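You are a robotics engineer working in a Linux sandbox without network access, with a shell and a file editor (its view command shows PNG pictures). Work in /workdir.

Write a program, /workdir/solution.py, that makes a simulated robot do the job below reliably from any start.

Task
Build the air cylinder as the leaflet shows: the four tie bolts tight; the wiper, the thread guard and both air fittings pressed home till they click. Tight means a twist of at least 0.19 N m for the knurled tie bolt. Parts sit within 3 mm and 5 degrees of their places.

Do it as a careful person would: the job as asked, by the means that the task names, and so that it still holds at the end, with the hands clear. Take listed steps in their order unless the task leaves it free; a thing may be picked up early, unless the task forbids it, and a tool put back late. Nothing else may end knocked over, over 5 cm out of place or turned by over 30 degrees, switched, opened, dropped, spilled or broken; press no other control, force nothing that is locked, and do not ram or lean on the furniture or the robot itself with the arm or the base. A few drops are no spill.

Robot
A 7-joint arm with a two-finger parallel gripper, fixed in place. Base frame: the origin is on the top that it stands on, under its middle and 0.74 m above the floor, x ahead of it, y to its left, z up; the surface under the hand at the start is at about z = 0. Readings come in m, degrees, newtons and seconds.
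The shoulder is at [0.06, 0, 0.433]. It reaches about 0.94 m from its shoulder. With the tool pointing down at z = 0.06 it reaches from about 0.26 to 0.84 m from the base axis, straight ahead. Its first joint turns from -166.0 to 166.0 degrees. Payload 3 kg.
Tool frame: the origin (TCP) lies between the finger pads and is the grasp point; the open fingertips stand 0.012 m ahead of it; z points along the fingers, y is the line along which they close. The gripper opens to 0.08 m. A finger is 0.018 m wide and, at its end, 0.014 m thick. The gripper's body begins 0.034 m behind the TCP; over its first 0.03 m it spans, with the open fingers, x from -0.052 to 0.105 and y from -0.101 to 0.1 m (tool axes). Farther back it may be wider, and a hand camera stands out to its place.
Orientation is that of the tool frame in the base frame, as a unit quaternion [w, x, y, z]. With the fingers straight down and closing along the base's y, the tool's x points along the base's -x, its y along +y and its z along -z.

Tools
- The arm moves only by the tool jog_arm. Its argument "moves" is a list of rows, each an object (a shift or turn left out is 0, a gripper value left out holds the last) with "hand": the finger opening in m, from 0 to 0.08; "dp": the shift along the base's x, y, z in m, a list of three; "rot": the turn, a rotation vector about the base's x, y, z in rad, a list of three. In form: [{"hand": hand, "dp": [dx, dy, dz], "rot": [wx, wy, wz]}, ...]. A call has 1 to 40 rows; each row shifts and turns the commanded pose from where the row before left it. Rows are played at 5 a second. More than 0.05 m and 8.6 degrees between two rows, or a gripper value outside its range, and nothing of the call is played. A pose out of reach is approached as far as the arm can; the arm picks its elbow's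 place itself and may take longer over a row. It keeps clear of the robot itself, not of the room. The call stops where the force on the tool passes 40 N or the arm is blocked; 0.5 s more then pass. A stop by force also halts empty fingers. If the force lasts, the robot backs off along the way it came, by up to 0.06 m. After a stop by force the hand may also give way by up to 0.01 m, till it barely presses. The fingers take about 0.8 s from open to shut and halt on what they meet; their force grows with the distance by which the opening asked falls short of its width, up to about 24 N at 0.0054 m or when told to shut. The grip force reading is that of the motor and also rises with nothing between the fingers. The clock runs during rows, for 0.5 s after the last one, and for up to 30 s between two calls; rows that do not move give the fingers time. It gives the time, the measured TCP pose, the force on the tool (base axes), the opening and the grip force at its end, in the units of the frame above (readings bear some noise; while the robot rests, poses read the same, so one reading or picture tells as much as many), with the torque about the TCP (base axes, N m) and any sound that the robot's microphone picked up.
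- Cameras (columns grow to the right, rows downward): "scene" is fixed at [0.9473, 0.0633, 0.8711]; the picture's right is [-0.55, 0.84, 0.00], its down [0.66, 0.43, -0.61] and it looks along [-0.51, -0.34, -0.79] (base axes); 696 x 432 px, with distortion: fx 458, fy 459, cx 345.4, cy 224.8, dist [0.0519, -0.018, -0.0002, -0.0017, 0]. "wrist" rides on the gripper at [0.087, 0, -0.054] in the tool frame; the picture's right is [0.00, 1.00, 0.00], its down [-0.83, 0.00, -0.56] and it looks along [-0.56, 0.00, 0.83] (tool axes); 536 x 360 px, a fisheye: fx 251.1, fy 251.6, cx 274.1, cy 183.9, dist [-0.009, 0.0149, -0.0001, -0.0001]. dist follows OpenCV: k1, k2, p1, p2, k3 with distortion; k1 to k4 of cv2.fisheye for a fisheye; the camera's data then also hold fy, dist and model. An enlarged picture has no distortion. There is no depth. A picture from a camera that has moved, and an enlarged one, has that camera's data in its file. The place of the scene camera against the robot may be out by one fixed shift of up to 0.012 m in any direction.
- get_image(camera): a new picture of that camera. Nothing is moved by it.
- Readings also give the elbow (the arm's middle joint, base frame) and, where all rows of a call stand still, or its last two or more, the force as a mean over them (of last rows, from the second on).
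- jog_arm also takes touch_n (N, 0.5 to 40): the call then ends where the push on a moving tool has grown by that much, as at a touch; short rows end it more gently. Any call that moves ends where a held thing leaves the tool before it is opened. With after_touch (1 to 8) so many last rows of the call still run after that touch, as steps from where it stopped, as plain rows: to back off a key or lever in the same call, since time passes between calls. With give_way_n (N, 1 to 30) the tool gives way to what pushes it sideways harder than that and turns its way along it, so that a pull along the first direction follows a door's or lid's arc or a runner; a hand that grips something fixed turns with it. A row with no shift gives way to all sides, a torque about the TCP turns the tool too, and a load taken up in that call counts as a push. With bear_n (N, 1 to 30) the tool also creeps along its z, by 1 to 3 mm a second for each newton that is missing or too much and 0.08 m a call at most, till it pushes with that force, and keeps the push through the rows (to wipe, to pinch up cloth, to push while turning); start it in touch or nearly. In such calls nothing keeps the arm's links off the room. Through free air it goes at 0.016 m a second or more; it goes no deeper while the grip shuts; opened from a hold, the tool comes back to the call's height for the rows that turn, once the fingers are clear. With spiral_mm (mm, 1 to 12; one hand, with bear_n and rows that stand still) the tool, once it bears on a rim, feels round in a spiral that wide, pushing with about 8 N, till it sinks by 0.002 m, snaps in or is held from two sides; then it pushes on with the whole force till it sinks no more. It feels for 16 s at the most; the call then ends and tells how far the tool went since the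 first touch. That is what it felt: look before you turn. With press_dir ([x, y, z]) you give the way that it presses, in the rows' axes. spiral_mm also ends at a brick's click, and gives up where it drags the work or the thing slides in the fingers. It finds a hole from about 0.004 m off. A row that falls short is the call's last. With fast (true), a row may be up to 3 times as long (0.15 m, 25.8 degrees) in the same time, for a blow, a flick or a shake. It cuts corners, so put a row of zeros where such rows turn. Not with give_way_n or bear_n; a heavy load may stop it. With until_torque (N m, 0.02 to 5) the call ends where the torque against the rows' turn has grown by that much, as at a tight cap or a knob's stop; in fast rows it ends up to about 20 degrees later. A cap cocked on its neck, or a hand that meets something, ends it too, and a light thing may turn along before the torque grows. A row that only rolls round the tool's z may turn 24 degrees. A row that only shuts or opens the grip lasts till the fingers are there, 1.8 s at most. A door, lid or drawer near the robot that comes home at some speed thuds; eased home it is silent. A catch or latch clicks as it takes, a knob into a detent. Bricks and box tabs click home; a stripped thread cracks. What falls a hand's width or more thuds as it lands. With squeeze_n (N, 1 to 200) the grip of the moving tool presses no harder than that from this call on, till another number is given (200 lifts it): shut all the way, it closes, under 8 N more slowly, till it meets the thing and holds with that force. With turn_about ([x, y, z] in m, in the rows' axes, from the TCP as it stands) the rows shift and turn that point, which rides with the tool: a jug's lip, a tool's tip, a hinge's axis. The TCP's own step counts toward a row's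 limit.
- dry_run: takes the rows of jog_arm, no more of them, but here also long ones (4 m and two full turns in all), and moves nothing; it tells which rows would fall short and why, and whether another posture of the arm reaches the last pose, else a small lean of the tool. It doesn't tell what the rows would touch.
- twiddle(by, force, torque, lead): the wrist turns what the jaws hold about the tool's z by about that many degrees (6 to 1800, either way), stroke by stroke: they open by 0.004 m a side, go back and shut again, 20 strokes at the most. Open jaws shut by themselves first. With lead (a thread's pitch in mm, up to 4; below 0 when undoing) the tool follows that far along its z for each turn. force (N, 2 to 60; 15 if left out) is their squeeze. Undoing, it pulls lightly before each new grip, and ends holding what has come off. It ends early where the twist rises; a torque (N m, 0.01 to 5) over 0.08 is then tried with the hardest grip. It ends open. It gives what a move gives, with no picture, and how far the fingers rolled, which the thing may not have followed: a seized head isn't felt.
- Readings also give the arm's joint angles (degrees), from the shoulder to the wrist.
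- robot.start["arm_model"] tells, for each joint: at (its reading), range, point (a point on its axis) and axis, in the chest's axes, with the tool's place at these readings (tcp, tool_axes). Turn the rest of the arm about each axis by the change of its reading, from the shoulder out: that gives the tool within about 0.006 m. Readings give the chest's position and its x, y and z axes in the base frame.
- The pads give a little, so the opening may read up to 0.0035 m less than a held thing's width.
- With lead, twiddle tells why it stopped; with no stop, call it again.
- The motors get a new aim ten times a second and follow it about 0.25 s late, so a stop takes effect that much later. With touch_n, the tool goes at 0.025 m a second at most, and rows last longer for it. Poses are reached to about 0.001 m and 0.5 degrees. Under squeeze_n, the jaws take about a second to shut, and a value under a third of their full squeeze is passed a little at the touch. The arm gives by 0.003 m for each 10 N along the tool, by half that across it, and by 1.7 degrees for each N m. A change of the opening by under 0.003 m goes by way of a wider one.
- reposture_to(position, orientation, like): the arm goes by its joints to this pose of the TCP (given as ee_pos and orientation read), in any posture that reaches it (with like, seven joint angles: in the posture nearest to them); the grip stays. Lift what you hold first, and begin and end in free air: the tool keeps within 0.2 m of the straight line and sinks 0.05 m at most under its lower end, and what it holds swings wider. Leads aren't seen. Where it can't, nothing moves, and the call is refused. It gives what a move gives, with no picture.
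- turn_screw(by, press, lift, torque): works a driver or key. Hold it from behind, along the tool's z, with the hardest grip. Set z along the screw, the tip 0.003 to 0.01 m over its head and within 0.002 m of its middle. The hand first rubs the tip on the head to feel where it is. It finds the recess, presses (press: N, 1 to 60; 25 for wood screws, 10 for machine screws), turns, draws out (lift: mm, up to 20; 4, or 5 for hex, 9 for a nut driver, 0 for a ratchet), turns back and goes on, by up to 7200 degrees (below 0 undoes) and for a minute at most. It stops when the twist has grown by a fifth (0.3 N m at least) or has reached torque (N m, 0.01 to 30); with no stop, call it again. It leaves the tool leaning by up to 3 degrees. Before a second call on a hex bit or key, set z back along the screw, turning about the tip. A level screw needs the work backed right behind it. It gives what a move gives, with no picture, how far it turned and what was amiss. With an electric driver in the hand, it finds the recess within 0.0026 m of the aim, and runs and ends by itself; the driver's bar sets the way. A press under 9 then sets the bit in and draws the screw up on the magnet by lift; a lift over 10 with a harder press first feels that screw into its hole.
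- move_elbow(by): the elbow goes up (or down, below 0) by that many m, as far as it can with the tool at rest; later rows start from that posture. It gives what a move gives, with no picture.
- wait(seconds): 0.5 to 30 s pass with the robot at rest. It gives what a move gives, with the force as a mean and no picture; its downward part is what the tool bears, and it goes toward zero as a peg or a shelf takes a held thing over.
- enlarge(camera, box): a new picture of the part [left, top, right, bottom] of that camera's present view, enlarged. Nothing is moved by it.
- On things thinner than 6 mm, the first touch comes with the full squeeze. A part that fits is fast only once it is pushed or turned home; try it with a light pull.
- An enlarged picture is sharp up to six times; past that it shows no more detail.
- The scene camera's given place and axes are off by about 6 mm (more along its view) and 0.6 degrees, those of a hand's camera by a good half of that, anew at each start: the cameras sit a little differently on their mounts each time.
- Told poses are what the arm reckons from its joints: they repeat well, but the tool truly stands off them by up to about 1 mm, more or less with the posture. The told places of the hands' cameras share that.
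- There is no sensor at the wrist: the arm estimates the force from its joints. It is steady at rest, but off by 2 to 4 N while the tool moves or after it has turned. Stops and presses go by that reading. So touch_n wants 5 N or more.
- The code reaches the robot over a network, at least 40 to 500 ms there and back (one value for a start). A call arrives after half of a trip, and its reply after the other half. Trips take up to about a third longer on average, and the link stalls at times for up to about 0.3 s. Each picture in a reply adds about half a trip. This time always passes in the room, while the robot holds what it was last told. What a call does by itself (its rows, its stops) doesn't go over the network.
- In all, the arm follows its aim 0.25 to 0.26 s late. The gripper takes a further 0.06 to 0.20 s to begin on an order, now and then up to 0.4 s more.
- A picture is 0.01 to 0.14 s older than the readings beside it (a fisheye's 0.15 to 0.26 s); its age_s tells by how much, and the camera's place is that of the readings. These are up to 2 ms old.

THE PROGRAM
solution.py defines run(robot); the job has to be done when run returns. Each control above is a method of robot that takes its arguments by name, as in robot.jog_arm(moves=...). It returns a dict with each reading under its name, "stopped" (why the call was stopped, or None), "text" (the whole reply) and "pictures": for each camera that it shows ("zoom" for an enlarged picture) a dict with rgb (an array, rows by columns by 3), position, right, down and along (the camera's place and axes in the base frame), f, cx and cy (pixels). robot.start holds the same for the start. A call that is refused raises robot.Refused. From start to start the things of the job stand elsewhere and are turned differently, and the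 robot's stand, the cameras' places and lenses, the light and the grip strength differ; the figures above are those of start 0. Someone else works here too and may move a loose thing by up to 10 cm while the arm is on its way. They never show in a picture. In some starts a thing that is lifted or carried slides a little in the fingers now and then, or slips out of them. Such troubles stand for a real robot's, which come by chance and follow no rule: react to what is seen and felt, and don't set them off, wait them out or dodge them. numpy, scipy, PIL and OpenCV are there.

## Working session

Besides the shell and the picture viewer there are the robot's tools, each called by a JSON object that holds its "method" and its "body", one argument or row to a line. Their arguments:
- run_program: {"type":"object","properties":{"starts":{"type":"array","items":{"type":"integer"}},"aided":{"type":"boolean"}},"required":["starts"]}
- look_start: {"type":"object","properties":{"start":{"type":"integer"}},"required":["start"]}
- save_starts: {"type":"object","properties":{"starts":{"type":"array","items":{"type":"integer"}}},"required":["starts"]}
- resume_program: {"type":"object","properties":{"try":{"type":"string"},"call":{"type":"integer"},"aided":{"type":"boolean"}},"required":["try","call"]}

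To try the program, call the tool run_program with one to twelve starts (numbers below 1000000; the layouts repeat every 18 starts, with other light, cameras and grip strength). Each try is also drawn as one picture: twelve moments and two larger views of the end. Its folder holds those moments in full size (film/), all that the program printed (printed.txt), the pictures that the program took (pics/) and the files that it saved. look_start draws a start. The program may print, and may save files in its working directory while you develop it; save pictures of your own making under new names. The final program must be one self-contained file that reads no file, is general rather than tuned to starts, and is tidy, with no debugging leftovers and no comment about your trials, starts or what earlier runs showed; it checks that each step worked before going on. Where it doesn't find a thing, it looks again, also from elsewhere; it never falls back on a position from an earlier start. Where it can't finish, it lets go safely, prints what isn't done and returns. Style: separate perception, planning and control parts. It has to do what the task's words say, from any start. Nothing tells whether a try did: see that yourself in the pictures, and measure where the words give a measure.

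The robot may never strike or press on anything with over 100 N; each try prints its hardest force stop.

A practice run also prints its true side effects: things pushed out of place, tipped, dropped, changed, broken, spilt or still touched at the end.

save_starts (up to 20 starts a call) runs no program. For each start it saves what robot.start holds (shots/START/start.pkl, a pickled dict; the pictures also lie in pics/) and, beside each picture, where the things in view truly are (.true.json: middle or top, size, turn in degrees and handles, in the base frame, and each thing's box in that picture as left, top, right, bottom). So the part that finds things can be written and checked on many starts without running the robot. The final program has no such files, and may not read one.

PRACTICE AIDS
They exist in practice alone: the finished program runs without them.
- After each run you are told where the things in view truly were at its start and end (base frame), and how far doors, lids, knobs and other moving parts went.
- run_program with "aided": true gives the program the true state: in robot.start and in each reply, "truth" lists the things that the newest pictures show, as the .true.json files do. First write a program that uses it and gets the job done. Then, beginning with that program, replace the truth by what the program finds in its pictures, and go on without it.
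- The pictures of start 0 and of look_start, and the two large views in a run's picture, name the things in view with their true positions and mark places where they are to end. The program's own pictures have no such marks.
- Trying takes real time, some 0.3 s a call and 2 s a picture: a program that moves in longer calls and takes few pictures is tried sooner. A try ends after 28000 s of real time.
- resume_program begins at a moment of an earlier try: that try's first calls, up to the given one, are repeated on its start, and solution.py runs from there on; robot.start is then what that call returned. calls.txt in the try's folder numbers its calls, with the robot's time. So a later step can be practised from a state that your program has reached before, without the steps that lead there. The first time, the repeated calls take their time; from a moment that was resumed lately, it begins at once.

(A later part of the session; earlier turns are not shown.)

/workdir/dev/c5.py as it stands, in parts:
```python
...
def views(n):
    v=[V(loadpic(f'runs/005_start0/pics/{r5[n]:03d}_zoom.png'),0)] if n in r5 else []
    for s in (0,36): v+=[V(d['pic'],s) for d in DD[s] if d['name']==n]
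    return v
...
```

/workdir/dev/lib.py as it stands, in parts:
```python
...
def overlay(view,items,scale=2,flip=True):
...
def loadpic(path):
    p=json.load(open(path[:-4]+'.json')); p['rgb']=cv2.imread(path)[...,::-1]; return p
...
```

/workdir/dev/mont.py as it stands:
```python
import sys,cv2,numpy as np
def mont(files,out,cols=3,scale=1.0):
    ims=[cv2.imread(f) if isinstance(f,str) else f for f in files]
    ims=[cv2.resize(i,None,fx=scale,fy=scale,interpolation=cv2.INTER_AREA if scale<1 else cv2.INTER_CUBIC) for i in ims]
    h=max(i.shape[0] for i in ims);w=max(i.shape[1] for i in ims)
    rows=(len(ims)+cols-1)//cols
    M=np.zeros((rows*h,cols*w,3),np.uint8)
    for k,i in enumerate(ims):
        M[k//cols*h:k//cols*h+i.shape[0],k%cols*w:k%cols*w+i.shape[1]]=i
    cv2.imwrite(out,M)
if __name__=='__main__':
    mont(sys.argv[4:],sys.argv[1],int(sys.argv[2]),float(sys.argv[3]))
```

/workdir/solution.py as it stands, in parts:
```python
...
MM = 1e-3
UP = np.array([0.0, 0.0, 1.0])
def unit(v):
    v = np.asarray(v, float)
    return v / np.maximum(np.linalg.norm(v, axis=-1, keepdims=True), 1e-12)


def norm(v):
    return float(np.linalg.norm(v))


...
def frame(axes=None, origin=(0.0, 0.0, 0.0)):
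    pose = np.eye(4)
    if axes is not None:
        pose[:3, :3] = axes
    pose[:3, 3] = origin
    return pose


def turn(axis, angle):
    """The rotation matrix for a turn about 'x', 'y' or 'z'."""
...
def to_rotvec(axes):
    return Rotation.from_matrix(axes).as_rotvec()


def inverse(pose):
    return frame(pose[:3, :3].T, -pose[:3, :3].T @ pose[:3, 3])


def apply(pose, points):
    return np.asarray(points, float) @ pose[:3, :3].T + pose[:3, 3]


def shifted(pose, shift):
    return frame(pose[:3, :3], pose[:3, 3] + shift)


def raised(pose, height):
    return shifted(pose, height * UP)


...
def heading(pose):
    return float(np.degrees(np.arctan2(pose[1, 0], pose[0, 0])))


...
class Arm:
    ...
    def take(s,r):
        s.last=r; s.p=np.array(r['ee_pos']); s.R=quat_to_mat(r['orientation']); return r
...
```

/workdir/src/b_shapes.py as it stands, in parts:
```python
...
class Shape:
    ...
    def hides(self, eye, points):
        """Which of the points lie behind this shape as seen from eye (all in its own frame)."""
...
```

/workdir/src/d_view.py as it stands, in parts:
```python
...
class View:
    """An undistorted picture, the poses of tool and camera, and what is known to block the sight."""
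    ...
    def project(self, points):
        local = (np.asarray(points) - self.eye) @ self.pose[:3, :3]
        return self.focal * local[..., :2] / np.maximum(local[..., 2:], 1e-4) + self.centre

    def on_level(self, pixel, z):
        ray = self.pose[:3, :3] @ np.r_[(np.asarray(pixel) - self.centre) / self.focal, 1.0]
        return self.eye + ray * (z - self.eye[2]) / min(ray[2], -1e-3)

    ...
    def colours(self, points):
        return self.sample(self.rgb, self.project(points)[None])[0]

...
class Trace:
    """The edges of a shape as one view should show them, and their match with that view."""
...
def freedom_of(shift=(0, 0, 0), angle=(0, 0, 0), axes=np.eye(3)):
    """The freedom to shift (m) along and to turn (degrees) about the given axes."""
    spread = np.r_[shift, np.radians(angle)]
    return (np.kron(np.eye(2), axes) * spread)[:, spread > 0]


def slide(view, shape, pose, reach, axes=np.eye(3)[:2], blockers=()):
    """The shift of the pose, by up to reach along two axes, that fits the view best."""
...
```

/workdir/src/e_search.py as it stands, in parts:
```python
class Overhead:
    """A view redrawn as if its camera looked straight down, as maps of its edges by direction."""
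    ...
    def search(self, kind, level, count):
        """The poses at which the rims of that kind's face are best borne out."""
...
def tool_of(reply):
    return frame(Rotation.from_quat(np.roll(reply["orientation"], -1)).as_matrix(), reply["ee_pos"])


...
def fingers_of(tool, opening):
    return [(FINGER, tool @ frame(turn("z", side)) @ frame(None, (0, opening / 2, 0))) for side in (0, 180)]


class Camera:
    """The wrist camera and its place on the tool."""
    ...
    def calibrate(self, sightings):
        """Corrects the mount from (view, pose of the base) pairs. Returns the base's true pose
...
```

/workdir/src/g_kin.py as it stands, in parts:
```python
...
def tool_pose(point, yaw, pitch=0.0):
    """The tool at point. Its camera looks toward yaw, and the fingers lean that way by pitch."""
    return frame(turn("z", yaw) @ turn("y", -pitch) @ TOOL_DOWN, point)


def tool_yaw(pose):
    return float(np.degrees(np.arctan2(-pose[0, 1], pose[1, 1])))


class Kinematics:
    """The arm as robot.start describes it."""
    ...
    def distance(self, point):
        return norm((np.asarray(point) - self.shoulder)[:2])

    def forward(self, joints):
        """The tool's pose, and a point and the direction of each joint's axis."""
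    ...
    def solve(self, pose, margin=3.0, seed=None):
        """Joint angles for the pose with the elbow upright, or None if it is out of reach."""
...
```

```bash
cd /workdir && cat >> src/g_kin.py <<'E'


E
cat > src/h_plan.py <<'E'
@dataclass
class Stance:
    pose: np.ndarray
    joints: np.ndarray


def box_gap(points, boxes):
    """The least distance of points from boxes (n, 3, 2), by the axis along which it is widest."""
    gaps = np.maximum(boxes[:, None, :, 0] - points, points - boxes[:, None, :, 1])
    return float(gaps.max(-1).min(initial=1.0))


def box_corners(boxes):
    return np.array([corner for sides in boxes for corner in itertools.product(*sides)])


def segment_gap(points, a, b):
    share = np.clip((points - a) @ (b - a) / norm(b - a) ** 2, 0, 1)
    return float(np.linalg.norm(points - a - share[:, None] * (b - a), axis=1).min(initial=1.0))


class Space:
    """The room that obstacles leave to the arm, for one opening of the hand and one load."""

    BODY = np.array([[(-21, 21), (-102, 102), (-44, -34)], [(-31, 31), (-102, 102), (-110, -44)],
                     [(-52, -28), (-17, 17), (-82, -43)], [(76, 110), (-14, 14), (-82, -47)],
                     [(28, 85), (-10, 10), (-98, -66)], [(-44, 44), (-44, 44), (-210, -110)],
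                     [(-35, 35), (-90, 0), (-155, -112)]]) * MM
    BODY_CORNERS = box_corners(BODY)
    BODY_MARGIN = 0.005
    FREE_AIR = 0.022
    EASY_REACH = 0.5

    def __init__(self, kinematics, obstacles, opening, load=None):
        self.kinematics, self.load = kinematics, load
        self.points = np.vstack([apply(pose, shape.cloud) for shape, pose in obstacles])
        self.fingers = np.array([[(-wide, wide), sorted((side * opening / 2 / MM, side * (opening / 2 / MM + thick))), span]
                                 for wide, thick, span in ((9, 15, (-6, 12)), (10, 21, (-17, -6)), (11, 26, (-34, -17)))
                                 for side in (-1, 1)]) * MM
        if load:
            self.load_box = np.c_[load[0].low, load[0].high][None] * MM

    def stance(self, pose, seed=None):
        joints = self.kinematics.solve(pose, seed=seed)
        return None if joints is None else Stance(pose, joints)

    def lowest(self, pose):
        corners = [self.BODY_CORNERS, box_corners(self.fingers[:2])]
        if self.load:
            corners.append(apply(self.load[1], box_corners(self.load_box)))
        return float(apply(pose, np.vstack(corners))[:, 2].min())

    def hand_gap(self, pose, fingers=True):
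        """The clearance of the hand; its body has to keep farther off than its fingers."""
        local = apply(inverse(pose), self.points)
        local = local[np.all(np.abs(local - (0.02, 0, -0.1)) < 0.18, axis=1)]
        gap = min(box_gap(local, self.BODY), apply(pose, self.BODY_CORNERS)[:, 2].min()) - self.BODY_MARGIN
        return min(gap, box_gap(local, self.fingers)) if fingers else gap

    def arm_gap(self, joints):
        tool, points, axes = self.kinematics.forward(joints)
        elbow, wrist = points[3], points[4]
        near = self.points[self.points[:, 2] > min(elbow[2], wrist[2]) - 0.2]
        return min(segment_gap(near, elbow, wrist), segment_gap(near, wrist, apply(tool, (0, 0, -0.207))),
                   segment_gap(near, wrist - 0.05 * axes[5], wrist + 0.05 * axes[5]), wrist[2]) - 0.065

    def load_gap(self, pose):
        return box_gap(apply(inverse(pose @ self.load[1]), self.points), self.load_box) if self.load else 1.0

    def gap(self, stance):
        return min(self.hand_gap(stance.pose), self.arm_gap(stance.joints), self.load_gap(stance.pose))

    def line_is_clear(self, a, b):
        """Whether a straight shift keeps its distance, or at least the distance that it starts with."""
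        shift = b.pose[:3, 3] - a.pose[:3, 3]
        poses = [shifted(a.pose, share * shift) for share in np.linspace(0, 1, int(norm(shift) / 0.012) + 2)]
        for gap in (self.hand_gap, self.load_gap):
            least = min(gap(a.pose) - 2 * MM, 0.008)
            if any(gap(pose) < least for pose in poses[1:]):
                return False
        return self.arm_gap(b.joints) > 0

    def swing_is_clear(self, a, b, floor):
        for share in np.linspace(0, 1, int(np.abs(b.joints - a.joints).max() / 4) + 3):
            joints = a.joints + share * (b.joints - a.joints)
            pose = self.kinematics.forward(joints)[0]
            if self.lowest(pose) < floor - 0.015 or self.gap(Stance(pose, joints)) < self.FREE_AIR:
                return False
        return True

    def way_up(self, start, floor):
        """Stances, joined by straight lines, from start to where hand and load are above floor."""
        rise = floor - self.lowest(start.pose)
        if rise < 2 * MM:
            return [start]
        point = start.pose[:3, 3]
        bearing = self.kinematics.bearing(point) + (0 if self.kinematics.distance(point) < self.EASY_REACH else 180)
        for length in (0, 0.02, 0.04, 0.07, 0.1, 0.14, 0.18, 0.23):
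            for swerve in (0, 35, -35, 70, -70) if length else (0,):
                aside = length * turn("z", bearing + swerve)[:, 0]
                top = self.stance(shifted(start.pose, aside + rise * UP), start.joints)
                if top is None:
                    continue
                for across, up in ((0.5, 0.5), (0.5, 0.08), (1, 0.3), (0, 0.4)) if length else ((0, 0.5),):
                    via = self.stance(shifted(start.pose, across * aside + up * rise * UP), start.joints)
                    if via and self.line_is_clear(start, via) and self.line_is_clear(via, top):
                        return [start, top] if across == up or not length else [start, via, top]
        return None

    def route(self, start, goal, floor):
        """The way up from start and the way down to goal, whose tops a swing by the joints links."""
        for height in np.arange(floor, 0.36, 0.035):
            up, down = self.way_up(start, height), self.way_up(goal, height)
            if up and down and self.swing_is_clear(up[-1], down[-1], floor):
                return up, down[::-1]
        return None

    def viewpoints(self, mount, point, distance, floor, joints, yaws=range(0, 360, 30)):
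        """Stances from which the camera sees point from that distance, the handiest first.
        They look down at a slant, since flat faces glare when they are seen square on."""
        options = []
        for yaw, pitch in itertools.product(yaws, (0, 15, 30)):
            sight = tool_pose((0, 0, 0), yaw, pitch + 20)[:3, 2]
            pose = tool_pose(point - distance * sight, yaw, pitch) @ frame(None, -mount[:3, 3])
            stance = self.stance(raised(pose, max(floor - self.lowest(pose), 0)))
            if stance:
                options.append((effort(joints, stance.joints) + 4 * pitch, stance))
        for _, stance in sorted(options, key=lambda option: option[0]):
            eye = apply(stance.pose, mount[:3, 3])
            if self.gap(stance) > self.FREE_AIR and not STAND.shape.hides(eye, np.array([point]))[0]:
                yield stance


def effort(a, b):
    return float(np.abs(a - b) @ (0.5, 0.5, 0.3, 0.3, 0.2, 0.2, 0.25))


E
cat > src/k_arm.py <<'E'
# ======================================================================================
# Control
# ======================================================================================

class Setback(Exception):
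    """A step did not go as planned."""


class Arm:
    """The arm's moves, and its last readings."""

    WIDE = 0.08

    def __init__(self, robot):
        self.robot, self.kinematics, self.sounds = robot, Kinematics(robot.start), []
        self.note(robot.start)

    def note(self, reply, at_rest=False):
        self.reply, self.at_rest = reply, at_rest
        self.pose, self.joints, self.opening = tool_of(reply), np.array(reply["joint angles"]), reply["opening"]
        return reply["stopped"]

    @property
    def stance(self):
        return Stance(self.pose, self.joints)

    def jog(self, rows, **options):
        return self.note(self.robot.jog_arm(moves=rows, **options), "dp" not in rows[-1])

    def rest(self):
        if not self.at_rest:
            self.note(self.robot.wait(seconds=0.5), True)

    def line(self, goal, speed=0.2, hand=None, **options):
        """Moves straight to goal. Returns why it was stopped, or None."""
        shift, rotation = goal[:3, 3] - self.pose[:3, 3], to_rotvec(goal[:3, :3] @ self.pose[:3, :3].T)
        count = int(np.clip(np.ceil(max(norm(shift) / (0.2 * speed), norm(rotation) / 0.1)), 1, 39))
        rows = [{"dp": (shift / count).tolist(), "rot": (rotation / count).tolist()} for _ in range(count)]
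        if hand is not None:
            rows[0]["hand"] = float(hand)
        return self.jog([*rows, {"rot": [0.0, 0.0, 0.0]}], **options)

    def swing(self, stance):
        orientation = np.roll(Rotation.from_matrix(stance.pose[:3, :3]).as_quat(), 1)
        return self.note(self.robot.reposture_to(
            position=stance.pose[:3, 3].tolist(), orientation=orientation.tolist(), like=stance.joints.tolist()))

    def follow(self, route):
        up, down = route
        for stance in up[1:]:
            self.line(stance.pose)
        self.swing(down[0])
        for stance in down[1:]:
            self.line(stance.pose)


E
cat > dev/dbg.py <<'E'

# ---------------- development wrapper ----------------
import pickle as _pickle, traceback as _tb
_STD={'clock','ee_pos','orientation','contact_force','mean force','moment','opening','grip_force','joint angles','elbow',"joints allow a turn about the tool's z of",'chest position','chest axes'}
_LOG=[]; _VIEWS={}; _N=[0]; _FITS=[]; _MISC={}
np.set_printoptions(suppress=True,linewidth=200,precision=2)
def dbg(*a): _LOG.append('    '+' '.join(str(x) for x in a))
class _Spy:
    def __init__(s,r): s._r=r; s.start=r.start; s.Refused=r.Refused
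    def __getattr__(s,name):
        f=getattr(s._r,name)
        def call(**kw):
            _N[0]+=1
            try: r=f(**kw)
            except s.Refused as e:
                _LOG.append(f'{_N[0]} {name} REFUSED {e}'); raise
            o={k:v for k,v in kw.items() if k not in('moves','position','orientation','like','camera')}
            if 'moves' in kw:
                o['n']=len(kw['moves']); o['dp']=(sum(np.array(m.get('dp',[0,0,0.])) for m in kw['moves'])*1000).round(1).tolist()
                for m in kw['moves']:
                    if 'hand' in m: o['hand']=round(m['hand']*1000,1)
            line=f'{_N[0]} {name} '+' '.join(f'{k}={v}' for k,v in o.items())
            if 'ee_pos' in r:
                line+=f" -> t={r['clock']} p={(np.array(r['ee_pos'])*1000).round(1).tolist()} F={r['contact_force']} w={r['opening']*1000:.1f} g={r['grip_force']}"
                ex=[l for l in r['text'].splitlines() if l.split(':')[0] not in _STD and not l.startswith('truth')]
                if r.get('stopped'): line+=f" STOPPED<{r['stopped']}>"
                if ex: line+=' | '+' | '.join(ex)
            if 'truth' in r: _MISC.setdefault('truth',{})[_N[0]]=r['truth']
            _LOG.append(line); return r
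        return call
_take=Camera.take
def _t(s,*a,**k):
    v=_take(s,*a,**k); v.n=_N[0]; _VIEWS[v.n]=dict(tool=v.tool,mount=s.mount,opening=a[1]); _MISC['mount']=s.mount; return v
Camera.take=_t
_refine=refine
_NAMES={id(v.shape):k for k,v in list(globals().items()) if isinstance(v,Kind)}
def refine(views,shape,pose,*a,**k):
    f=_refine(views,shape,pose,*a,**k); _FITS.append((views[0].n,_NAMES.get(id(shape)),f.pose,f.support,f.share)); return f
_run=run
def run(robot):
    try: _run(_Spy(robot))
    except Exception: print(_tb.format_exc()[-1500:]); _LOG.append(_tb.format_exc())
    finally:
        open('log.txt','w').write('\n'.join(_LOG)+'\n'); _pickle.dump(dict(views=_VIEWS,fits=_FITS,**_MISC),open('dbg.pkl','wb'))
E
cat > dev/t4.py <<'E'
def run(robot):
    arm,cam=Arm(robot),Camera(robot)
    obst=[(STAND.shape,np.eye(4))]
    def look(point,radius):
        arm.rest(); return cam.take(arm.pose,arm.opening,point,radius)
    def visit(point,dist,floor,**k):
        sp=Space(arm.kinematics,obst,arm.opening)
        for st in sp.viewpoints(cam.mount,np.array(point),dist,floor,arm.joints,**k):
            r=sp.route(arm.stance,st,floor)
            if r: arm.follow(r); return True
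        dbg('no viewpoint',point,k)
    p=arm.pose[:3,3]*[1,1,0]
    arm.line(tool_pose(p+.42*UP+[.05,0,0],0,-15))
    v=look(p,.3); F=freedom_of([.01]*3,[1,1,2]); top=(0,0,.036)
    g=max((refine([v],BASE.shape,q,F,pivot=top,windows=(5,4,3,2,1.5,1,1)) for q in Overhead(v).search(BASE,0,3)),key=lambda f:f.support)
    base=frame(turn('z',heading(g.pose)),(*g.pose[:2,3],0)); dbg(g.support,base[:3,3],heading(base))
    obst+=[(LEAFLET.shape,base@frame(turn('y',55),(-.28,0,.133))),(WALL.shape,base@frame(None,(-.38,0,0)))]
    S=[]; b=arm.kinematics.bearing(base[:3,3])
    for yaw,dist in ((-90,.24),(0,.24),(90,.24),(180,.24),(135,.34),(-45,.34)):
        if not visit(apply(base,top),dist,.175,yaws=[b+yaw]): continue
        v=look(apply(base,BASE.shape.middle),.085)
        f=max((slide(v,BASE.shape,raised(base,z),.018) for z in (-.006,-.002,.002,.006)),key=lambda f:f.support)
        g=refine([v],BASE.shape,f.pose,F,pivot=top,windows=(5,4,3,2,1.5,1,1)); dbg(g.support)
        if g.support>.5: S.append((v,g.pose))
    base,res=cam.calibrate(S); _MISC['base']=base
    print(len(S),round(res*1000,2),base[:2,3]*1000,round(heading(base),1),(cam.mount-cam.told_mount)[:3,3]*1000)
    q=apply(base,(-.3,0,.133))
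    if visit(q,.42,.25,yaws=[heading(base)+180]): look(q,.35)
    for x,y in ((-.09,0),(-.09,-.32),(.16,-.32),(.16,0),(.16,.32),(-.09,.32)):
        q=apply(base,(x,y,0))
        d=arm.kinematics.distance(q)
        if d<.25: q[:2]=arm.kinematics.shoulder[:2]+unit(q[:2]-arm.kinematics.shoulder[:2])*.25
        if visit(q,.5,.25): look(q,.26)
E
cat src/*.py dev/t4.py dev/dbg.py > solution.py && python3 -c "import solution" && rm -rf __pycache__
```

```text
(no output)
```

{"method": "run_program", "body": {
  "starts": [1,4,5,8],
  "aided": true
}}

```text
start 1: the program ran to its end; ended at 65 s after 41 calls; force stops 0; side effects: none; picture: runs/008_start1/film.png
truly, at the start (base frame, m): barrel seal middle [0.144, 0.618, 0.012], turned -122.0 degrees; yellow end stop middle [0.036, 0.673, 0.007], turned 37.0 degrees; cylinder barrel middle [0.434, 0.646, 0.045], turned 66.0 degrees; piston rod middle [0.358, 0.785, 0.075], turned 151.0 degrees; sensor ring middle [0.167, 0.8, 0.005], turned 117.0 degrees; stroke spacer middle [0.314, 0.664, 0.009], turned -71.0 degrees; bumper ring middle [0.494, 0.486, 0.005], turned 81.0 degrees; cylinder head middle [0.146, 0.462, 0.021], turned -24.0 degrees; bronze rod bush middle [0.48, 0.222, 0.014], turned 127.0 degrees; knurled tie bolt middle [0.411, 0.272, 0.077], turned -107.0 degrees; knurled tie bolt middle [0.391, 0.213, 0.077], turned -107.0 degrees; knurled tie bolt middle [0.375, 0.157, 0.077], turned -107.0 degrees; knurled tie bolt middle [0.356, 0.098, 0.077], turned -107.0 degrees; rod wiper middle [0.561, 0.14, 0.009], turned -39.0 degrees; red thread guard middle [0.248, 0.727, 0.01], turned -13.0 degrees; green air fitting middle [0.344, 0.26, 0.045], turned -107.0 degrees
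truly, at the end (base frame, m): barrel seal middle [0.144, 0.618, 0.012], turned -122.0 degrees; yellow end stop middle [0.036, 0.673, 0.007], turned 37.0 degrees; cylinder barrel middle [0.434, 0.646, 0.045], turned 66.0 degrees; piston rod middle [0.358, 0.785, 0.075], turned 151.0 degrees; sensor ring middle [0.167, 0.8, 0.005], turned 117.0 degrees; stroke spacer middle [0.314, 0.664, 0.009], turned -71.0 degrees; bumper ring middle [0.494, 0.486, 0.005], turned 81.0 degrees; cylinder head middle [0.146, 0.462, 0.021], turned -24.0 degrees; bronze rod bush middle [0.48, 0.222, 0.014], turned 127.0 degrees; knurled tie bolt middle [0.411, 0.272, 0.077], turned -107.0 degrees; knurled tie bolt middle [0.391, 0.213, 0.077], turned -107.0 degrees; knurled tie bolt middle [0.375, 0.157, 0.077], turned -107.0 degrees; knurled tie bolt middle [0.356, 0.098, 0.077], turned -107.0 degrees; rod wiper middle [0.561, 0.14, 0.009], turned -39.0 degrees; red thread guard middle [0.248, 0.727, 0.01], turned -13.0 degrees; green air fitting middle [0.344, 0.26, 0.045], turned -107.0 degrees
6 0.18 [329.31 479.64] -179.6 [-1.15 -3.68  2.12]

start 4: the program ran to its end; ended at 70 s after 41 calls; force stops 0; side effects: none; picture: runs/008_start4/film.png
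truly, at the start (base frame, m): barrel seal middle [0.25, 0.558, 0.012], turned -88.0 degrees; yellow end stop middle [0.168, 0.667, 0.007], turned 170.0 degrees; cylinder barrel middle [0.375, 0.686, 0.045], turned 100.0 degrees; piston rod middle [0.065, 0.697, 0.075], turned 5.0 degrees; sensor ring middle [0.476, 0.52, 0.005], turned 53.0 degrees; stroke spacer middle [0.372, 0.605, 0.009], turned 93.0 degrees; bumper ring middle [0.548, 0.621, 0.005], turned -50.0 degrees; cylinder head middle [0.127, 0.333, 0.021], turned 50.0 degrees; bronze rod bush middle [0.331, 0.186, 0.014], turned -78.0 degrees; knurled tie bolt middle [0.454, 0.202, 0.077], turned -82.0 degrees; knurled tie bolt middle [0.461, 0.14, 0.077], turned -82.0 degrees; knurled tie bolt middle [0.47, 0.083, 0.077], turned -82.0 degrees; knurled tie bolt middle [0.477, 0.021, 0.077], turned -82.0 degrees; rod wiper middle [0.191, 0.007, 0.009], turned 0.0 degrees; red thread guard middle [0.15, 0.567, 0.01], turned 2.0 degrees; green air fitting middle [0.399, 0.164, 0.045], turned -82.0 degrees
truly, at the end (base frame, m): barrel seal middle [0.25, 0.558, 0.012], turned -88.0 degrees; yellow end stop middle [0.168, 0.667, 0.007], turned 170.0 degrees; cylinder barrel middle [0.375, 0.686, 0.045], turned 100.0 degrees; piston rod middle [0.065, 0.697, 0.075], turned 5.0 degrees; sensor ring middle [0.476, 0.52, 0.005], turned 53.0 degrees; stroke spacer middle [0.372, 0.605, 0.009], turned 93.0 degrees; bumper ring middle [0.548, 0.621, 0.005], turned -50.0 degrees; cylinder head middle [0.127, 0.333, 0.021], turned 50.0 degrees; bronze rod bush middle [0.331, 0.186, 0.014], turned -78.0 degrees; knurled tie bolt middle [0.454, 0.202, 0.077], turned -82.0 degrees; knurled tie bolt middle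 [0.461, 0.14, 0.077], turned -82.0 degrees; knurled tie bolt middle [0.47, 0.083, 0.077], turned -82.0 degrees; knurled tie bolt middle [0.477, 0.021, 0.077], turned -82.0 degrees; rod wiper middle [0.191, 0.007, 0.009], turned 0.0 degrees; red thread guard middle [0.15, 0.567, 0.01], turned 2.0 degrees; green air fitting middle [0.399, 0.164, 0.045], turned -82.0 degrees
6 0.18 [330.29 380.16] 179.7 [ 2.4   0.9  -3.12]

start 5: the program ran to its end; ended at 51 s after 36 calls; force stops 0; side effects: none; picture: runs/008_start5/film.png
truly, at the start (base frame, m): barrel seal middle [0.601, 0.15, 0.012], turned -112.0 degrees; yellow end stop middle [0.297, -0.102, 0.007], turned -81.0 degrees; cylinder barrel middle [0.34, 0.183, 0.045], turned 166.0 degrees; piston rod middle [0.717, 0.118, 0.075], turned 25.0 degrees; sensor ring middle [0.495, -0.146, 0.005], turned -10.0 degrees; stroke spacer middle [0.321, 0.047, 0.009], turned -172.0 degrees; bumper ring middle [0.736, 0.228, 0.005], turned 10.0 degrees; cylinder head middle [0.197, -0.056, 0.021], turned -138.0 degrees; bronze rod bush middle [0.152, -0.248, 0.014], turned 111.0 degrees; knurled tie bolt middle [0.392, -0.308, 0.077], turned -151.0 degrees; knurled tie bolt middle [0.337, -0.338, 0.077], turned -151.0 degrees; knurled tie bolt middle [0.287, -0.367, 0.077], turned -151.0 degrees; knurled tie bolt middle [0.232, -0.396, 0.077], turned -151.0 degrees; rod wiper middle [0.311, -0.534, 0.009], turned -144.0 degrees; red thread guard middle [0.609, -0.077, 0.01], turned 93.0 degrees; green air fitting middle [0.335, -0.271, 0.045], turned -151.0 degrees
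truly, at the end (base frame, m): barrel seal middle [0.601, 0.15, 0.012], turned -112.0 degrees; yellow end stop middle [0.297, -0.102, 0.007], turned -81.0 degrees; cylinder barrel middle [0.34, 0.183, 0.045], turned 166.0 degrees; piston rod middle [0.717, 0.118, 0.075], turned 25.0 degrees; sensor ring middle [0.495, -0.146, 0.005], turned -10.0 degrees; stroke spacer middle [0.321, 0.047, 0.009], turned -172.0 degrees; bumper ring middle [0.736, 0.228, 0.005], turned 10.0 degrees; cylinder head middle [0.197, -0.056, 0.021], turned -138.0 degrees; bronze rod bush middle [0.152, -0.248, 0.014], turned 111.0 degrees; knurled tie bolt middle [0.392, -0.308, 0.077], turned -151.0 degrees; knurled tie bolt middle [0.337, -0.338, 0.077], turned -151.0 degrees; knurled tie bolt middle [0.287, -0.367, 0.077], turned -151.0 degrees; knurled tie bolt middle [0.232, -0.396, 0.077], turned -151.0 degrees; rod wiper middle [0.311, -0.534, 0.009], turned -144.0 degrees; red thread guard middle [0.609, -0.077, 0.01], turned 93.0 degrees; green air fitting middle [0.335, -0.271, 0.045], turned -151.0 degrees
6 0.28 [431.21 -35.29] 135.3 [-1.39 -2.36  0.87]
Traceback (most recent call last):
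  File "solution.py", line 913, in run
    try: _run(_Spy(robot))
         ~~~~^^^^^^^^^^^^^
  File "solution.py", line 872, in run
    if visit(q,.5,.25): look(q,.26)
       ~~~~~^^^^^^^^^^
  File "solution.py", line 849, in visit
    if r: arm.follow(r); return True
          ~~~~~~~~~~^^^
  File "solution.py", line 835, in follow
    self.swing(down[0])
    ~~~~~~~~~~^^^^^^^^^
  File "solution.py", line 828, in swing
    return self.note(self.robot.reposture_to(
                     ~~~~~~~~~~~~~~~~~~~~~~~^
  File "solution.py", line 886, in call
    try: r=f(**kw)
           ~^^^^^^
Refused: it found no way there; nothing moved

start 8: the program ran to its end; ended at 68 s after 41 calls; force stops 0; side effects: none; picture: runs/008_start8/film.png
truly, at the start (base frame, m): barrel seal middle [0.26, 0.508, 0.012], turned -95.0 degrees; yellow end stop middle [0.131, 0.323, 0.007], turned -155.0 degrees; cylinder barrel middle [0.354, 0.648, 0.045], turned 46.0 degrees; piston rod middle [0.576, 0.678, 0.075], turned 86.0 degrees; sensor ring middle [0.264, 0.673, 0.005], turned 86.0 degrees; stroke spacer middle [0.19, 0.278, 0.009], turned 161.0 degrees; bumper ring middle [0.084, 0.485, 0.005], turned 34.0 degrees; cylinder head middle [0.197, 0.102, 0.021], turned -107.0 degrees; bronze rod bush middle [0.311, 0.21, 0.014], turned 64.0 degrees; knurled tie bolt middle [0.462, 0.066, 0.077], turned -102.0 degrees; knurled tie bolt middle [0.448, 0.005, 0.077], turned -102.0 degrees; knurled tie bolt middle [0.437, -0.051, 0.077], turned -102.0 degrees; knurled tie bolt middle [0.423, -0.113, 0.077], turned -102.0 degrees; rod wiper middle [0.595, 0.036, 0.009], turned -25.0 degrees; red thread guard middle [0.333, 0.544, 0.01], turned -94.0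 degrees; green air fitting middle [0.397, 0.048, 0.045], turned -102.0 degrees
truly, at the end (base frame, m): barrel seal middle [0.26, 0.508, 0.012], turned -95.0 degrees; yellow end stop middle [0.131, 0.323, 0.007], turned -155.0 degrees; cylinder barrel middle [0.354, 0.648, 0.045], turned 46.0 degrees; piston rod middle [0.576, 0.678, 0.075], turned 86.0 degrees; sensor ring middle [0.264, 0.673, 0.005], turned 86.0 degrees; stroke spacer middle [0.19, 0.278, 0.009], turned 161.0 degrees; bumper ring middle [0.084, 0.485, 0.005], turned 34.0 degrees; cylinder head middle [0.197, 0.102, 0.021], turned -107.0 degrees; bronze rod bush middle [0.311, 0.21, 0.014], turned 64.0 degrees; knurled tie bolt middle [0.462, 0.066, 0.077], turned -102.0 degrees; knurled tie bolt middle [0.448, 0.005, 0.077], turned -102.0 degrees; knurled tie bolt middle [0.437, -0.051, 0.077], turned -102.0 degrees; knurled tie bolt middle [0.423, -0.113, 0.077], turned -102.0 degrees; rod wiper middle [0.595, 0.036, 0.009], turned -25.0 degrees; red thread guard middle [0.333, 0.544, 0.01], turned -94.0 degrees; green air fitting middle [0.397, 0.048, 0.045], turned -102.0 degrees
6 0.23 [330.51 330.54] -179.9 [ 2.99 -0.39 -1.35]
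```

```bash
cd /workdir && tail -22 runs/008_start5/log.txt | head -9 | cut -c1-220; cat >> dev/lib.py <<'E'
def load(run):
    D=pickle.load(open(f'/workdir/runs/{run}/dbg.pkl','rb'))
    def view(n):
        d=D['views'][n]; v=View(loadpic(f'/workdir/runs/{run}/pics/{n:03d}_zoom.png'),d['tool'],d['mount'],fingers_of(d['tool'],d['opening'])); v.n=n; return v
    return D,view
def label(im,t): cv2.putText(im,str(t),(4,20),0,.6,(0,0,0),4); cv2.putText(im,str(t),(4,20),0,.6,(255,255,255),1); return im
E
cat > /tmp/x.py <<'E'
import sys; sys.path.insert(0,'dev')
from lib import *
D,view=load('008_start4')
mont([label(overlay(view(n),[],1),n) for n in [list(D['views'])[0]]+list(D['views'])[6:]],'pics/a.png',3,.75)
E
python3 /tmp/x.py
```

```text
       ~~~~~^^^^^^^^^^
  File "solution.py", line 849, in visit
    if r: arm.follow(r); return True
          ~~~~~~~~~~^^^
  File "solution.py", line 835, in follow
    self.swing(down[0])
    ~~~~~~~~~~^^^^^^^^^
  File "solution.py", line 828, in swing
    return self.note(self.robot.reposture_to(Traceback (most recent call last):
  File "/tmp/x.py", line 4, in <module>
    mont([label(overlay(view(n),[],1),n) for n in [list(D['views'])[0]]+list(D['views'])[6:]],'pics/a.png',3,.75)
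                        ~~~~^^^
  File "/workdir/dev/lib.py", line 47, in view
    d=D['views'][n]; v=View(loadpic(f'/workdir/runs/{run}/pics/{n:03d}_zoom.png'),d['tool'],d['mount'],fingers_of(d['tool'],d['opening'])); v.n=n; return v
                            ~~~~~~~^^^^^^^^^^^^^^^^^^^^^^^^^^^^^^^^^^^^^^^^^^^^^^
  File "/workdir/dev/lib.py", line 22, in loadpic
    p=json.load(open(path[:-4]+'.json')); p['rgb']=cv2.imread(path)[...,::-1]; return p
                ~~~~^^^^^^^^^^^^^^^^^^^
FileNotFoundError: [Errno 2] No such file or directory: '/workdir/runs/008_start4/pics/020_zoom.json'
```

View /workdir/pics/a.png

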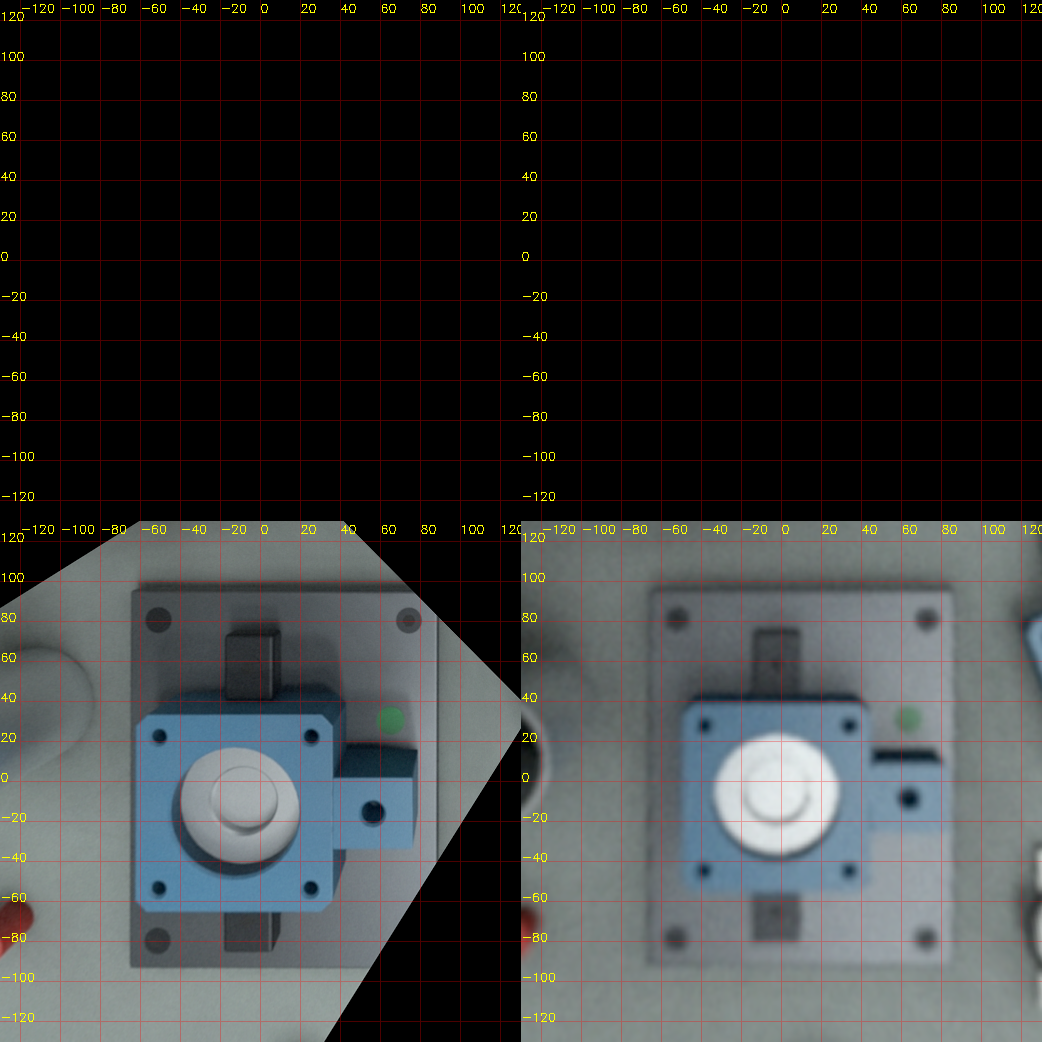

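```bash
cd /workdir && ls runs/008_start4/pics | grep png | tr '\n' ' '; grep -n enlarge runs/008_start4/calls.txt | tr '\n' ' '; grep -B4 REFUSED runs/008_start5/log.txt | cut -c1-200; head -8 runs/008_start5/log.txt | cut -c1-200; du -sh runs/008_start4; df -h . | tail -1
```

```text
000_scene.png 000_wrist.png 002_zoom.png 006_zoom.png 010_zoom.png 014_zoom.png 018_zoom.png 022_zoom.png 026_zoom.png 030_zoom.png 034_zoom.png 038_zoom.png 041_zoom.png 045_zoom.png 049_zoom.png 052_zoom.png 2:2 2.0 s enlarge 5:5 6.8 s enlarge 8:8 12.6 s enlarge 11:11 18.4 s enlarge 14:14 24.4 s enlarge 17:17 29.1 s enlarge 20:20 37.2 s enlarge 23:23 42.6 s enlarge 26:26 47.1 s enlarge 29:29 52.1 s enlarge 32:32 56.5 s enlarge 35:35 61.6 s enlarge 38:38 65.8 s enlarge 41:41 69.7 s enlarge 32 enlarge box=[153, 3, 393, 243]
33 reposture_to  -> t=49.4 p=[276.3, 152.8, 418.1] F=[0.3, -1.1, -0.8] w=80.1 g=0.0
34 wait seconds=0.5 -> t=50.5 p=[276.4, 152.9, 418.1] F=[-0.1, -1.2, -0.6] w=80.1 g=0.1
35 enlarge box=[152, 3, 392, 243]
36 reposture_to REFUSED it found no way there; nothing moved
1 jog_arm n=4 dp=[50.0, 0.0, 61.0] -> t=1.4 p=[537.8, -145.7, 419.9] F=[-0.4, 0.1, 0.5] w=80.1 g=0.0
2 enlarge box=[137, 0, 411, 274]
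    0.7341090822847796 [ 0.43 -0.03  0.  ] 134.48566097327424
3 reposture_to  -> t=5.5 p=[430.1, -36.7, 207.9] F=[-0.4, -2.4, 1.5] w=80.1 g=0.2
4 wait seconds=0.5 -> t=6.6 p=[430.3, -36.8, 208.1] F=[-0.5, -2.2, 1.5] w=80.1 g=0.1
5 enlarge box=[178, 24, 342, 188]
    0.7646634212704995
6 reposture_to  -> t=10.4 p=[434.9, -33.1, 208.5] F=[0.4, -0.6, -0.5] w=80.1 g=0.1
11M	runs/008_start4
/dev/vda        252G  1.7G   80G   3% /
```

```bash
cd /workdir && python3 - <<'E'
s=open('dev/lib.py').read()
s=s.replace("""    def view(n):
        d=D['views'][n]; v=View(loadpic(f'/workdir/runs/{run}/pics/{n:03d}_zoom.png')""","""    import os
    files=sorted(glob.glob(f'/workdir/runs/{run}/pics/*_zoom.png'),key=lambda f:int(os.path.basename(f).split('_')[0])); files=dict(zip(D['views'],files))
    def view(n):
        d=D['views'][n]; v=View(loadpic(files[n])""")
open('dev/lib.py','w').write(s)
E
python3 /tmp/x.py; cat > /tmp/y.py <<'E'
import sys; sys.path.insert(0,'dev')
from lib import *
D,view=load('008_start5'); st=pickle.load(open('shots/5/start.pkl','rb')); K=Kinematics(st); base=D['base']
sp=Space(K,[(STAND.shape,np.eye(4))],.08)
j=K.solve(D['views'][35]['tool']); print(j)
q=apply(base,(.16,.32,0)); q[:2]=K.shoulder[:2]+unit(q[:2]-K.shoulder[:2])*.25; print(q)
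for s in sp.viewpoints(D['mount'],q,.5,.25,j): print(s.pose[:3,3],tool_yaw(s.pose),s.joints)
E
python3 /tmp/y.py | head -8
```

```text
[ 35.2816 -55.2041   0.0222 165.5662  -0.084   69.4536  95.1165]
[ 0.1127 -0.2444  0.    ]
[ 0.188  -0.2032  0.4178] -149.99999999999997 [-57.8011 -61.801   -0.0016 168.3424   0.0057  73.4485  92.179 ]
[ 0.1985 -0.2463  0.4178] 180.0 [-65.3125 -50.6371   4.39   163.2956   3.682   67.289  116.    ]
[ 0.0269 -0.2424  0.4178] -0.0 [-97.7812 -60.5245   0.0011 167.8365  -0.0042  72.6888 -97.797 ]
[ 0.0374 -0.2856  0.4178] 29.999999999999996 [ -94.5275  -49.5385    0.0015  162.8264   -0.0062   66.7094 -124.5416]
[ 0.0681 -0.3177  0.4178] 59.99999999999999 [ -88.5447  -42.0852    0.0015  158.6626   -0.0066   63.4165 -148.5581]
[ 0.1107 -0.3302  0.4178] 90.0 [ -81.2691  -38.453     0.0012  156.3846   -0.0056   62.0594 -171.283 ]
```

View /workdir/pics/a.png

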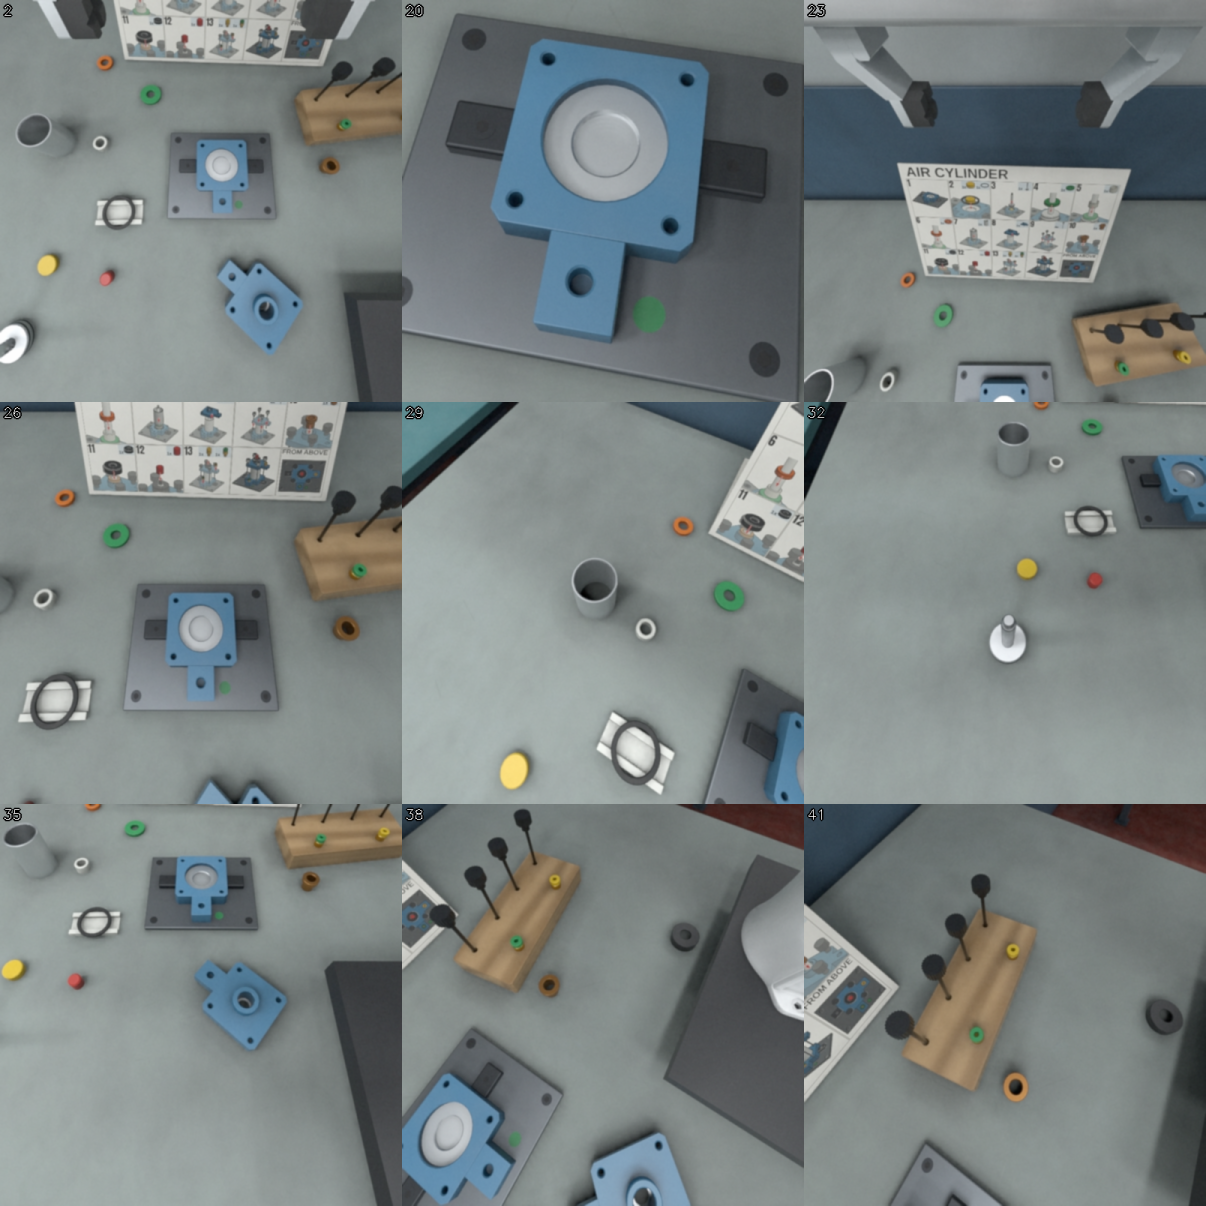

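```bash
cd /workdir && cat >> dev/lib.py <<'E'
KINDS={'barrel seal':SEAL,'yellow end stop':STOP,'cylinder barrel':BARREL,'piston rod':ROD,'sensor ring':SENSOR_RING,'stroke spacer':SPACER,'bumper ring':BUMPER,'cylinder head':HEAD,'bronze rod bush':BUSH,'knurled tie bolt':BOLT,'rod wiper':WIPER,'red thread guard':GUARD,'green air fitting':GREEN_FITTING,'yellow air fitting':YELLOW_FITTING}
def truth_of(D):
    T={}
    for n,l in D['truth'].items():
        for t in (l['things'] if isinstance(l,dict) else l): T[(t['name'],tuple(t['centre']))]=t
    return list(T.values())
def tpose(t):
    p=frame(turn('z',t['yaw']),(*t['centre'][:2],t['foot_top_z'][0]))
    return p@frame(None,(-.018,0,0)) if 'head' in t['name'] else p
E
cat > /tmp/x.py <<'E'
import sys; sys.path.insert(0,'dev')
from lib import *
from scipy.optimize import least_squares
for s in (1,4,5,8):
    D,view=load(f'008_start{s}')
    print({t['name'] for t in truth_of(D)}-set(KINDS))
    for t in truth_of(D):
        if t['name'] not in KINDS: print(t, apply(inverse(D['base']),t['centre']), t['yaw']-heading(D['base']))
D,view=load('008_start4')
v=view(23); f=lambda x,y:535-np.array([(x%402)/.75,(y%402)/.75])
px=np.array([f(898,163),f(1130,170),f(926,276),f(1096,282)])
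def res(x):
    P=D['base']@frame(turn('z',x[2]),(x[0],x[1],0))@frame(turn('y',x[3]))
    return (v.project(apply(P,[(-x[4],-x[5],0),(-x[4],x[5],0),(0,-x[5],0),(0,x[5],0)]))-px).ravel()
r=least_squares(res,[-.2,0,0,55,.32,.21]); print(r.x,r.fun)
print('wall',apply(inverse(D['base']),v.on_level(f(850,199),0)),apply(inverse(D['base']),v.on_level(f(1170,199),0)))
v=view(38); print('plate',v.on_level(f(665,1078),.1),v.on_level(f(758,856),.1))
print('table edge',[apply(inverse(D['base']),view(n).on_level(f(*p),0)) for n,p in ((41,(1000,820)),(41,(1190,875)),(29,(420,490)),(29,(510,405)))])
E
python3 /tmp/x.py
```

```text
set()
set()
set()
set()
[-0.2208  0.0122 -1.6256 58.7358  0.3009  0.2154] [-1.109  -1.0786 -1.0107  1.0013  1.5379 -0.0335  1.3504  0.1051]
wall [-0.4511 -0.4989  0.    ] [-0.4533  0.5327  0.    ]
plate [0.1482 0.2191 0.1   ] [ 0.1424 -0.1287  0.1   ]
table edge [array([-0.2694,  0.6089,  0.    ]), array([0.119 , 0.6612, 0.    ]), array([-0.048 , -0.6822,  0.    ]), array([-0.3088, -0.6893,  0.    ])]
```

```bash
cd /workdir && cat > dev/s1.py <<'E'
from lib import *
import collections
R=collections.defaultdict(list)
for s in (1,4,5,8):
    D,view=load(f'008_start{s}'); T=truth_of(D); base=D['base']
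    vs=[view(n) for n in list(D['views'])[8:]]
    table=np.median(np.vstack([v.rgb[::8,::8].reshape(-1,3) for v in vs]),0); print(s,table)
    bl=[(STAND.shape,np.eye(4)),(BASE.shape,base)]
    for v in vs:
        o=Overhead(v)
        for name,k in KINDS.items():
            if k is YELLOW_FITTING: continue
            tp=[tpose(t) for t in T if t['name']==name]
            vis=[p for p in tp if Trace(v,k.shape,p,bl).share>.9]; hit=set()
            for p in o.search(k,k.level,6 if k is BOLT else 3):
                g=refine([v],k.shape,p,freedom_of([.004,.004,.0005],[0,0,2 if k.symmetry else 0]),bl,windows=(2,1.5,1))
                if g.share<.6: continue
                a=np.linspace(0,6.28,24,endpoint=False); pts=apply(g.pose,np.c_[k.face[0]*np.cos(a),k.face[0]*np.sin(a),0*a+k.face[1]]*MM)
                c=np.median(v.colours(pts),0)/table
                d=min([norm((g.pose-q)[:2,3]) for q in tp],default=9)
                ok=d<.008
                for i,q in enumerate(vis):
                    if norm((g.pose-q)[:2,3])<.008: hit.add(i)
                R[name].append((ok,g.support,c,d,s,v.n))
            if len(hit)<len(vis): print('missed',name,s,v.n,len(vis)-len(hit))
for n,l in R.items():
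    t=[x for x in l if x[0]]; f=sorted([x for x in l if not x[0]],key=lambda x:-x[1])[:3]
    print(n,len(t),'sup',np.round(sorted(x[1] for x in t),2)[[0,1,len(t)//2,-1]],'err',round(max(x[3] for x in t)*1000,1),'false',[(round(float(x[1]),2),x[2].round(1).tolist()) for x in f][:1],np.round([x[1] for x in f],2))
    hsv=cv2.cvtColor(np.float32([[x[2] for x in t]]),cv2.COLOR_RGB2HSV)[0]; hsv[:,0]=(hsv[:,0]+60)%360-60; print('    hsv',hsv.min(0).round(2),hsv.max(0).round(2))
E
time python3 dev/s1.py | cut -c1-230
```

```text
1 [ 97.8828 104.64    97.1757]
missed bronze rod bush 1 26 1
missed sensor ring 1 35 1
missed knurled tie bolt 1 38 3
4 [106.5043 114.8022 113.1546]
missed cylinder barrel 4 35 1
5 [ 94.7229 100.8143  94.8816]
missed bronze rod bush 5 35 1
8 [ 96.0461 105.3344 101.7612]
missed piston rod 8 29 1
missed green air fitting 8 35 1
barrel seal 14 sup [0.8  0.81 0.83 0.89] err 2.1 false [(0.56, [0.6000000238418579, 0.6000000238418579, 0.6000000238418579])] [0.56 0.55 0.52]
    hsv [-39.62   0.01   0.34] [7.72 0.05 0.59]
yellow end stop 8 sup [0.71 0.78 0.85 0.92] err 2.5 false [(0.91, [1.5, 0.8999999761581421, 0.5])] [0.91 0.9  0.85]
    hsv [40.34  0.63  1.59] [43.98  0.86  2.35]
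cylinder barrel 9 sup [0.6  0.6  0.67 0.85] err 3.5 false [(0.52, [1.0, 1.0, 1.0])] [0.52 0.48 0.44]
    hsv [-46.86   0.02   0.95] [296.67   0.05   1.56]
piston rod 6 sup [0.68 0.71 0.73 0.79] err 2.3 false [(0.52, [1.399999976158142, 1.2999999523162842, 1.399999976158142])] [0.52 0.5  0.48]
    hsv [-44.7    0.03   1.17] [294.85   0.05   1.95]
sensor ring 10 sup [0.81 0.82 0.87 0.9 ] err 2.6 false [(0.61, [1.7999999523162842, 1.7000000476837158, 1.600000023841858])] [0.61 0.61 0.6 ]
    hsv [134.56   0.39   0.92] [139.75   0.66   1.45]
stroke spacer 13 sup [0.72 0.75 0.79 0.84] err 2.3 false [(0.61, [0.20000000298023224, 0.30000001192092896, 0.4000000059604645])] [0.61 0.6  0.6 ]
    hsv [-6.    0.05  1.61] [12.8   0.07  2.32]
bumper ring 7 sup [0.82 0.86 0.88 0.89] err 1.6 false [(0.83, [1.600000023841858, 1.0, 0.5])] [0.83 0.82 0.82]
    hsv [17.88  0.68  1.63] [20.29  0.81  1.92]
cylinder head 8 sup [0.5  0.65 0.72 0.74] err 2.2 false [(0.4, [0.6000000238418579, 0.6000000238418579, 0.6000000238418579])] [0.4  0.39 0.38]
    hsv [207.54   0.33   0.84] [213.85   0.57   1.47]
bronze rod bush 10 sup [0.77 0.77 0.83 0.89] err 2.0 false [(0.84, [1.899999976158142, 1.0, 0.6000000238418579])] [0.84 0.82 0.82]
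    hsv [26.04  0.64  0.69] [28.9   0.73  2.61]
knurled tie bolt 24 sup [0.43 0.48 0.62 0.73] err 6.3 false [(0.64, [2.0, 1.899999976158142, 1.899999976158142])] [0.64 0.63 0.61]
    hsv [211.93   0.05   0.18] [257.84   0.17   0.37]
rod wiper 5 sup [0.75 0.75 0.79 0.84] err 1.8 false [(0.75, [0.800000011920929, 1.399999976158142, 1.0])] [0.75 0.74 0.7 ]
    hsv [-44.32   0.05   0.25] [298.08   0.07   0.47]
red thread guard 12 sup [0.85 0.85 0.9  0.93] err 2.4 false [(0.9, [1.7000000476837158, 1.2999999523162842, 0.30000001192092896])] [0.9  0.86 0.86]
    hsv [1.11 0.58 1.29] [2.33 0.78 1.9 ]
green air fitting 11 sup [0.72 0.75 0.8  0.88] err 2.2 false [(0.88, [1.7999999523162842, 1.399999976158142, 0.4000000059604645])] [0.88 0.87 0.85]
    hsv [133.76   0.52   0.85] [139.18   0.65   1.14]
real	0m21.434s
user	0m21.443s
sys	0m0.169s
```

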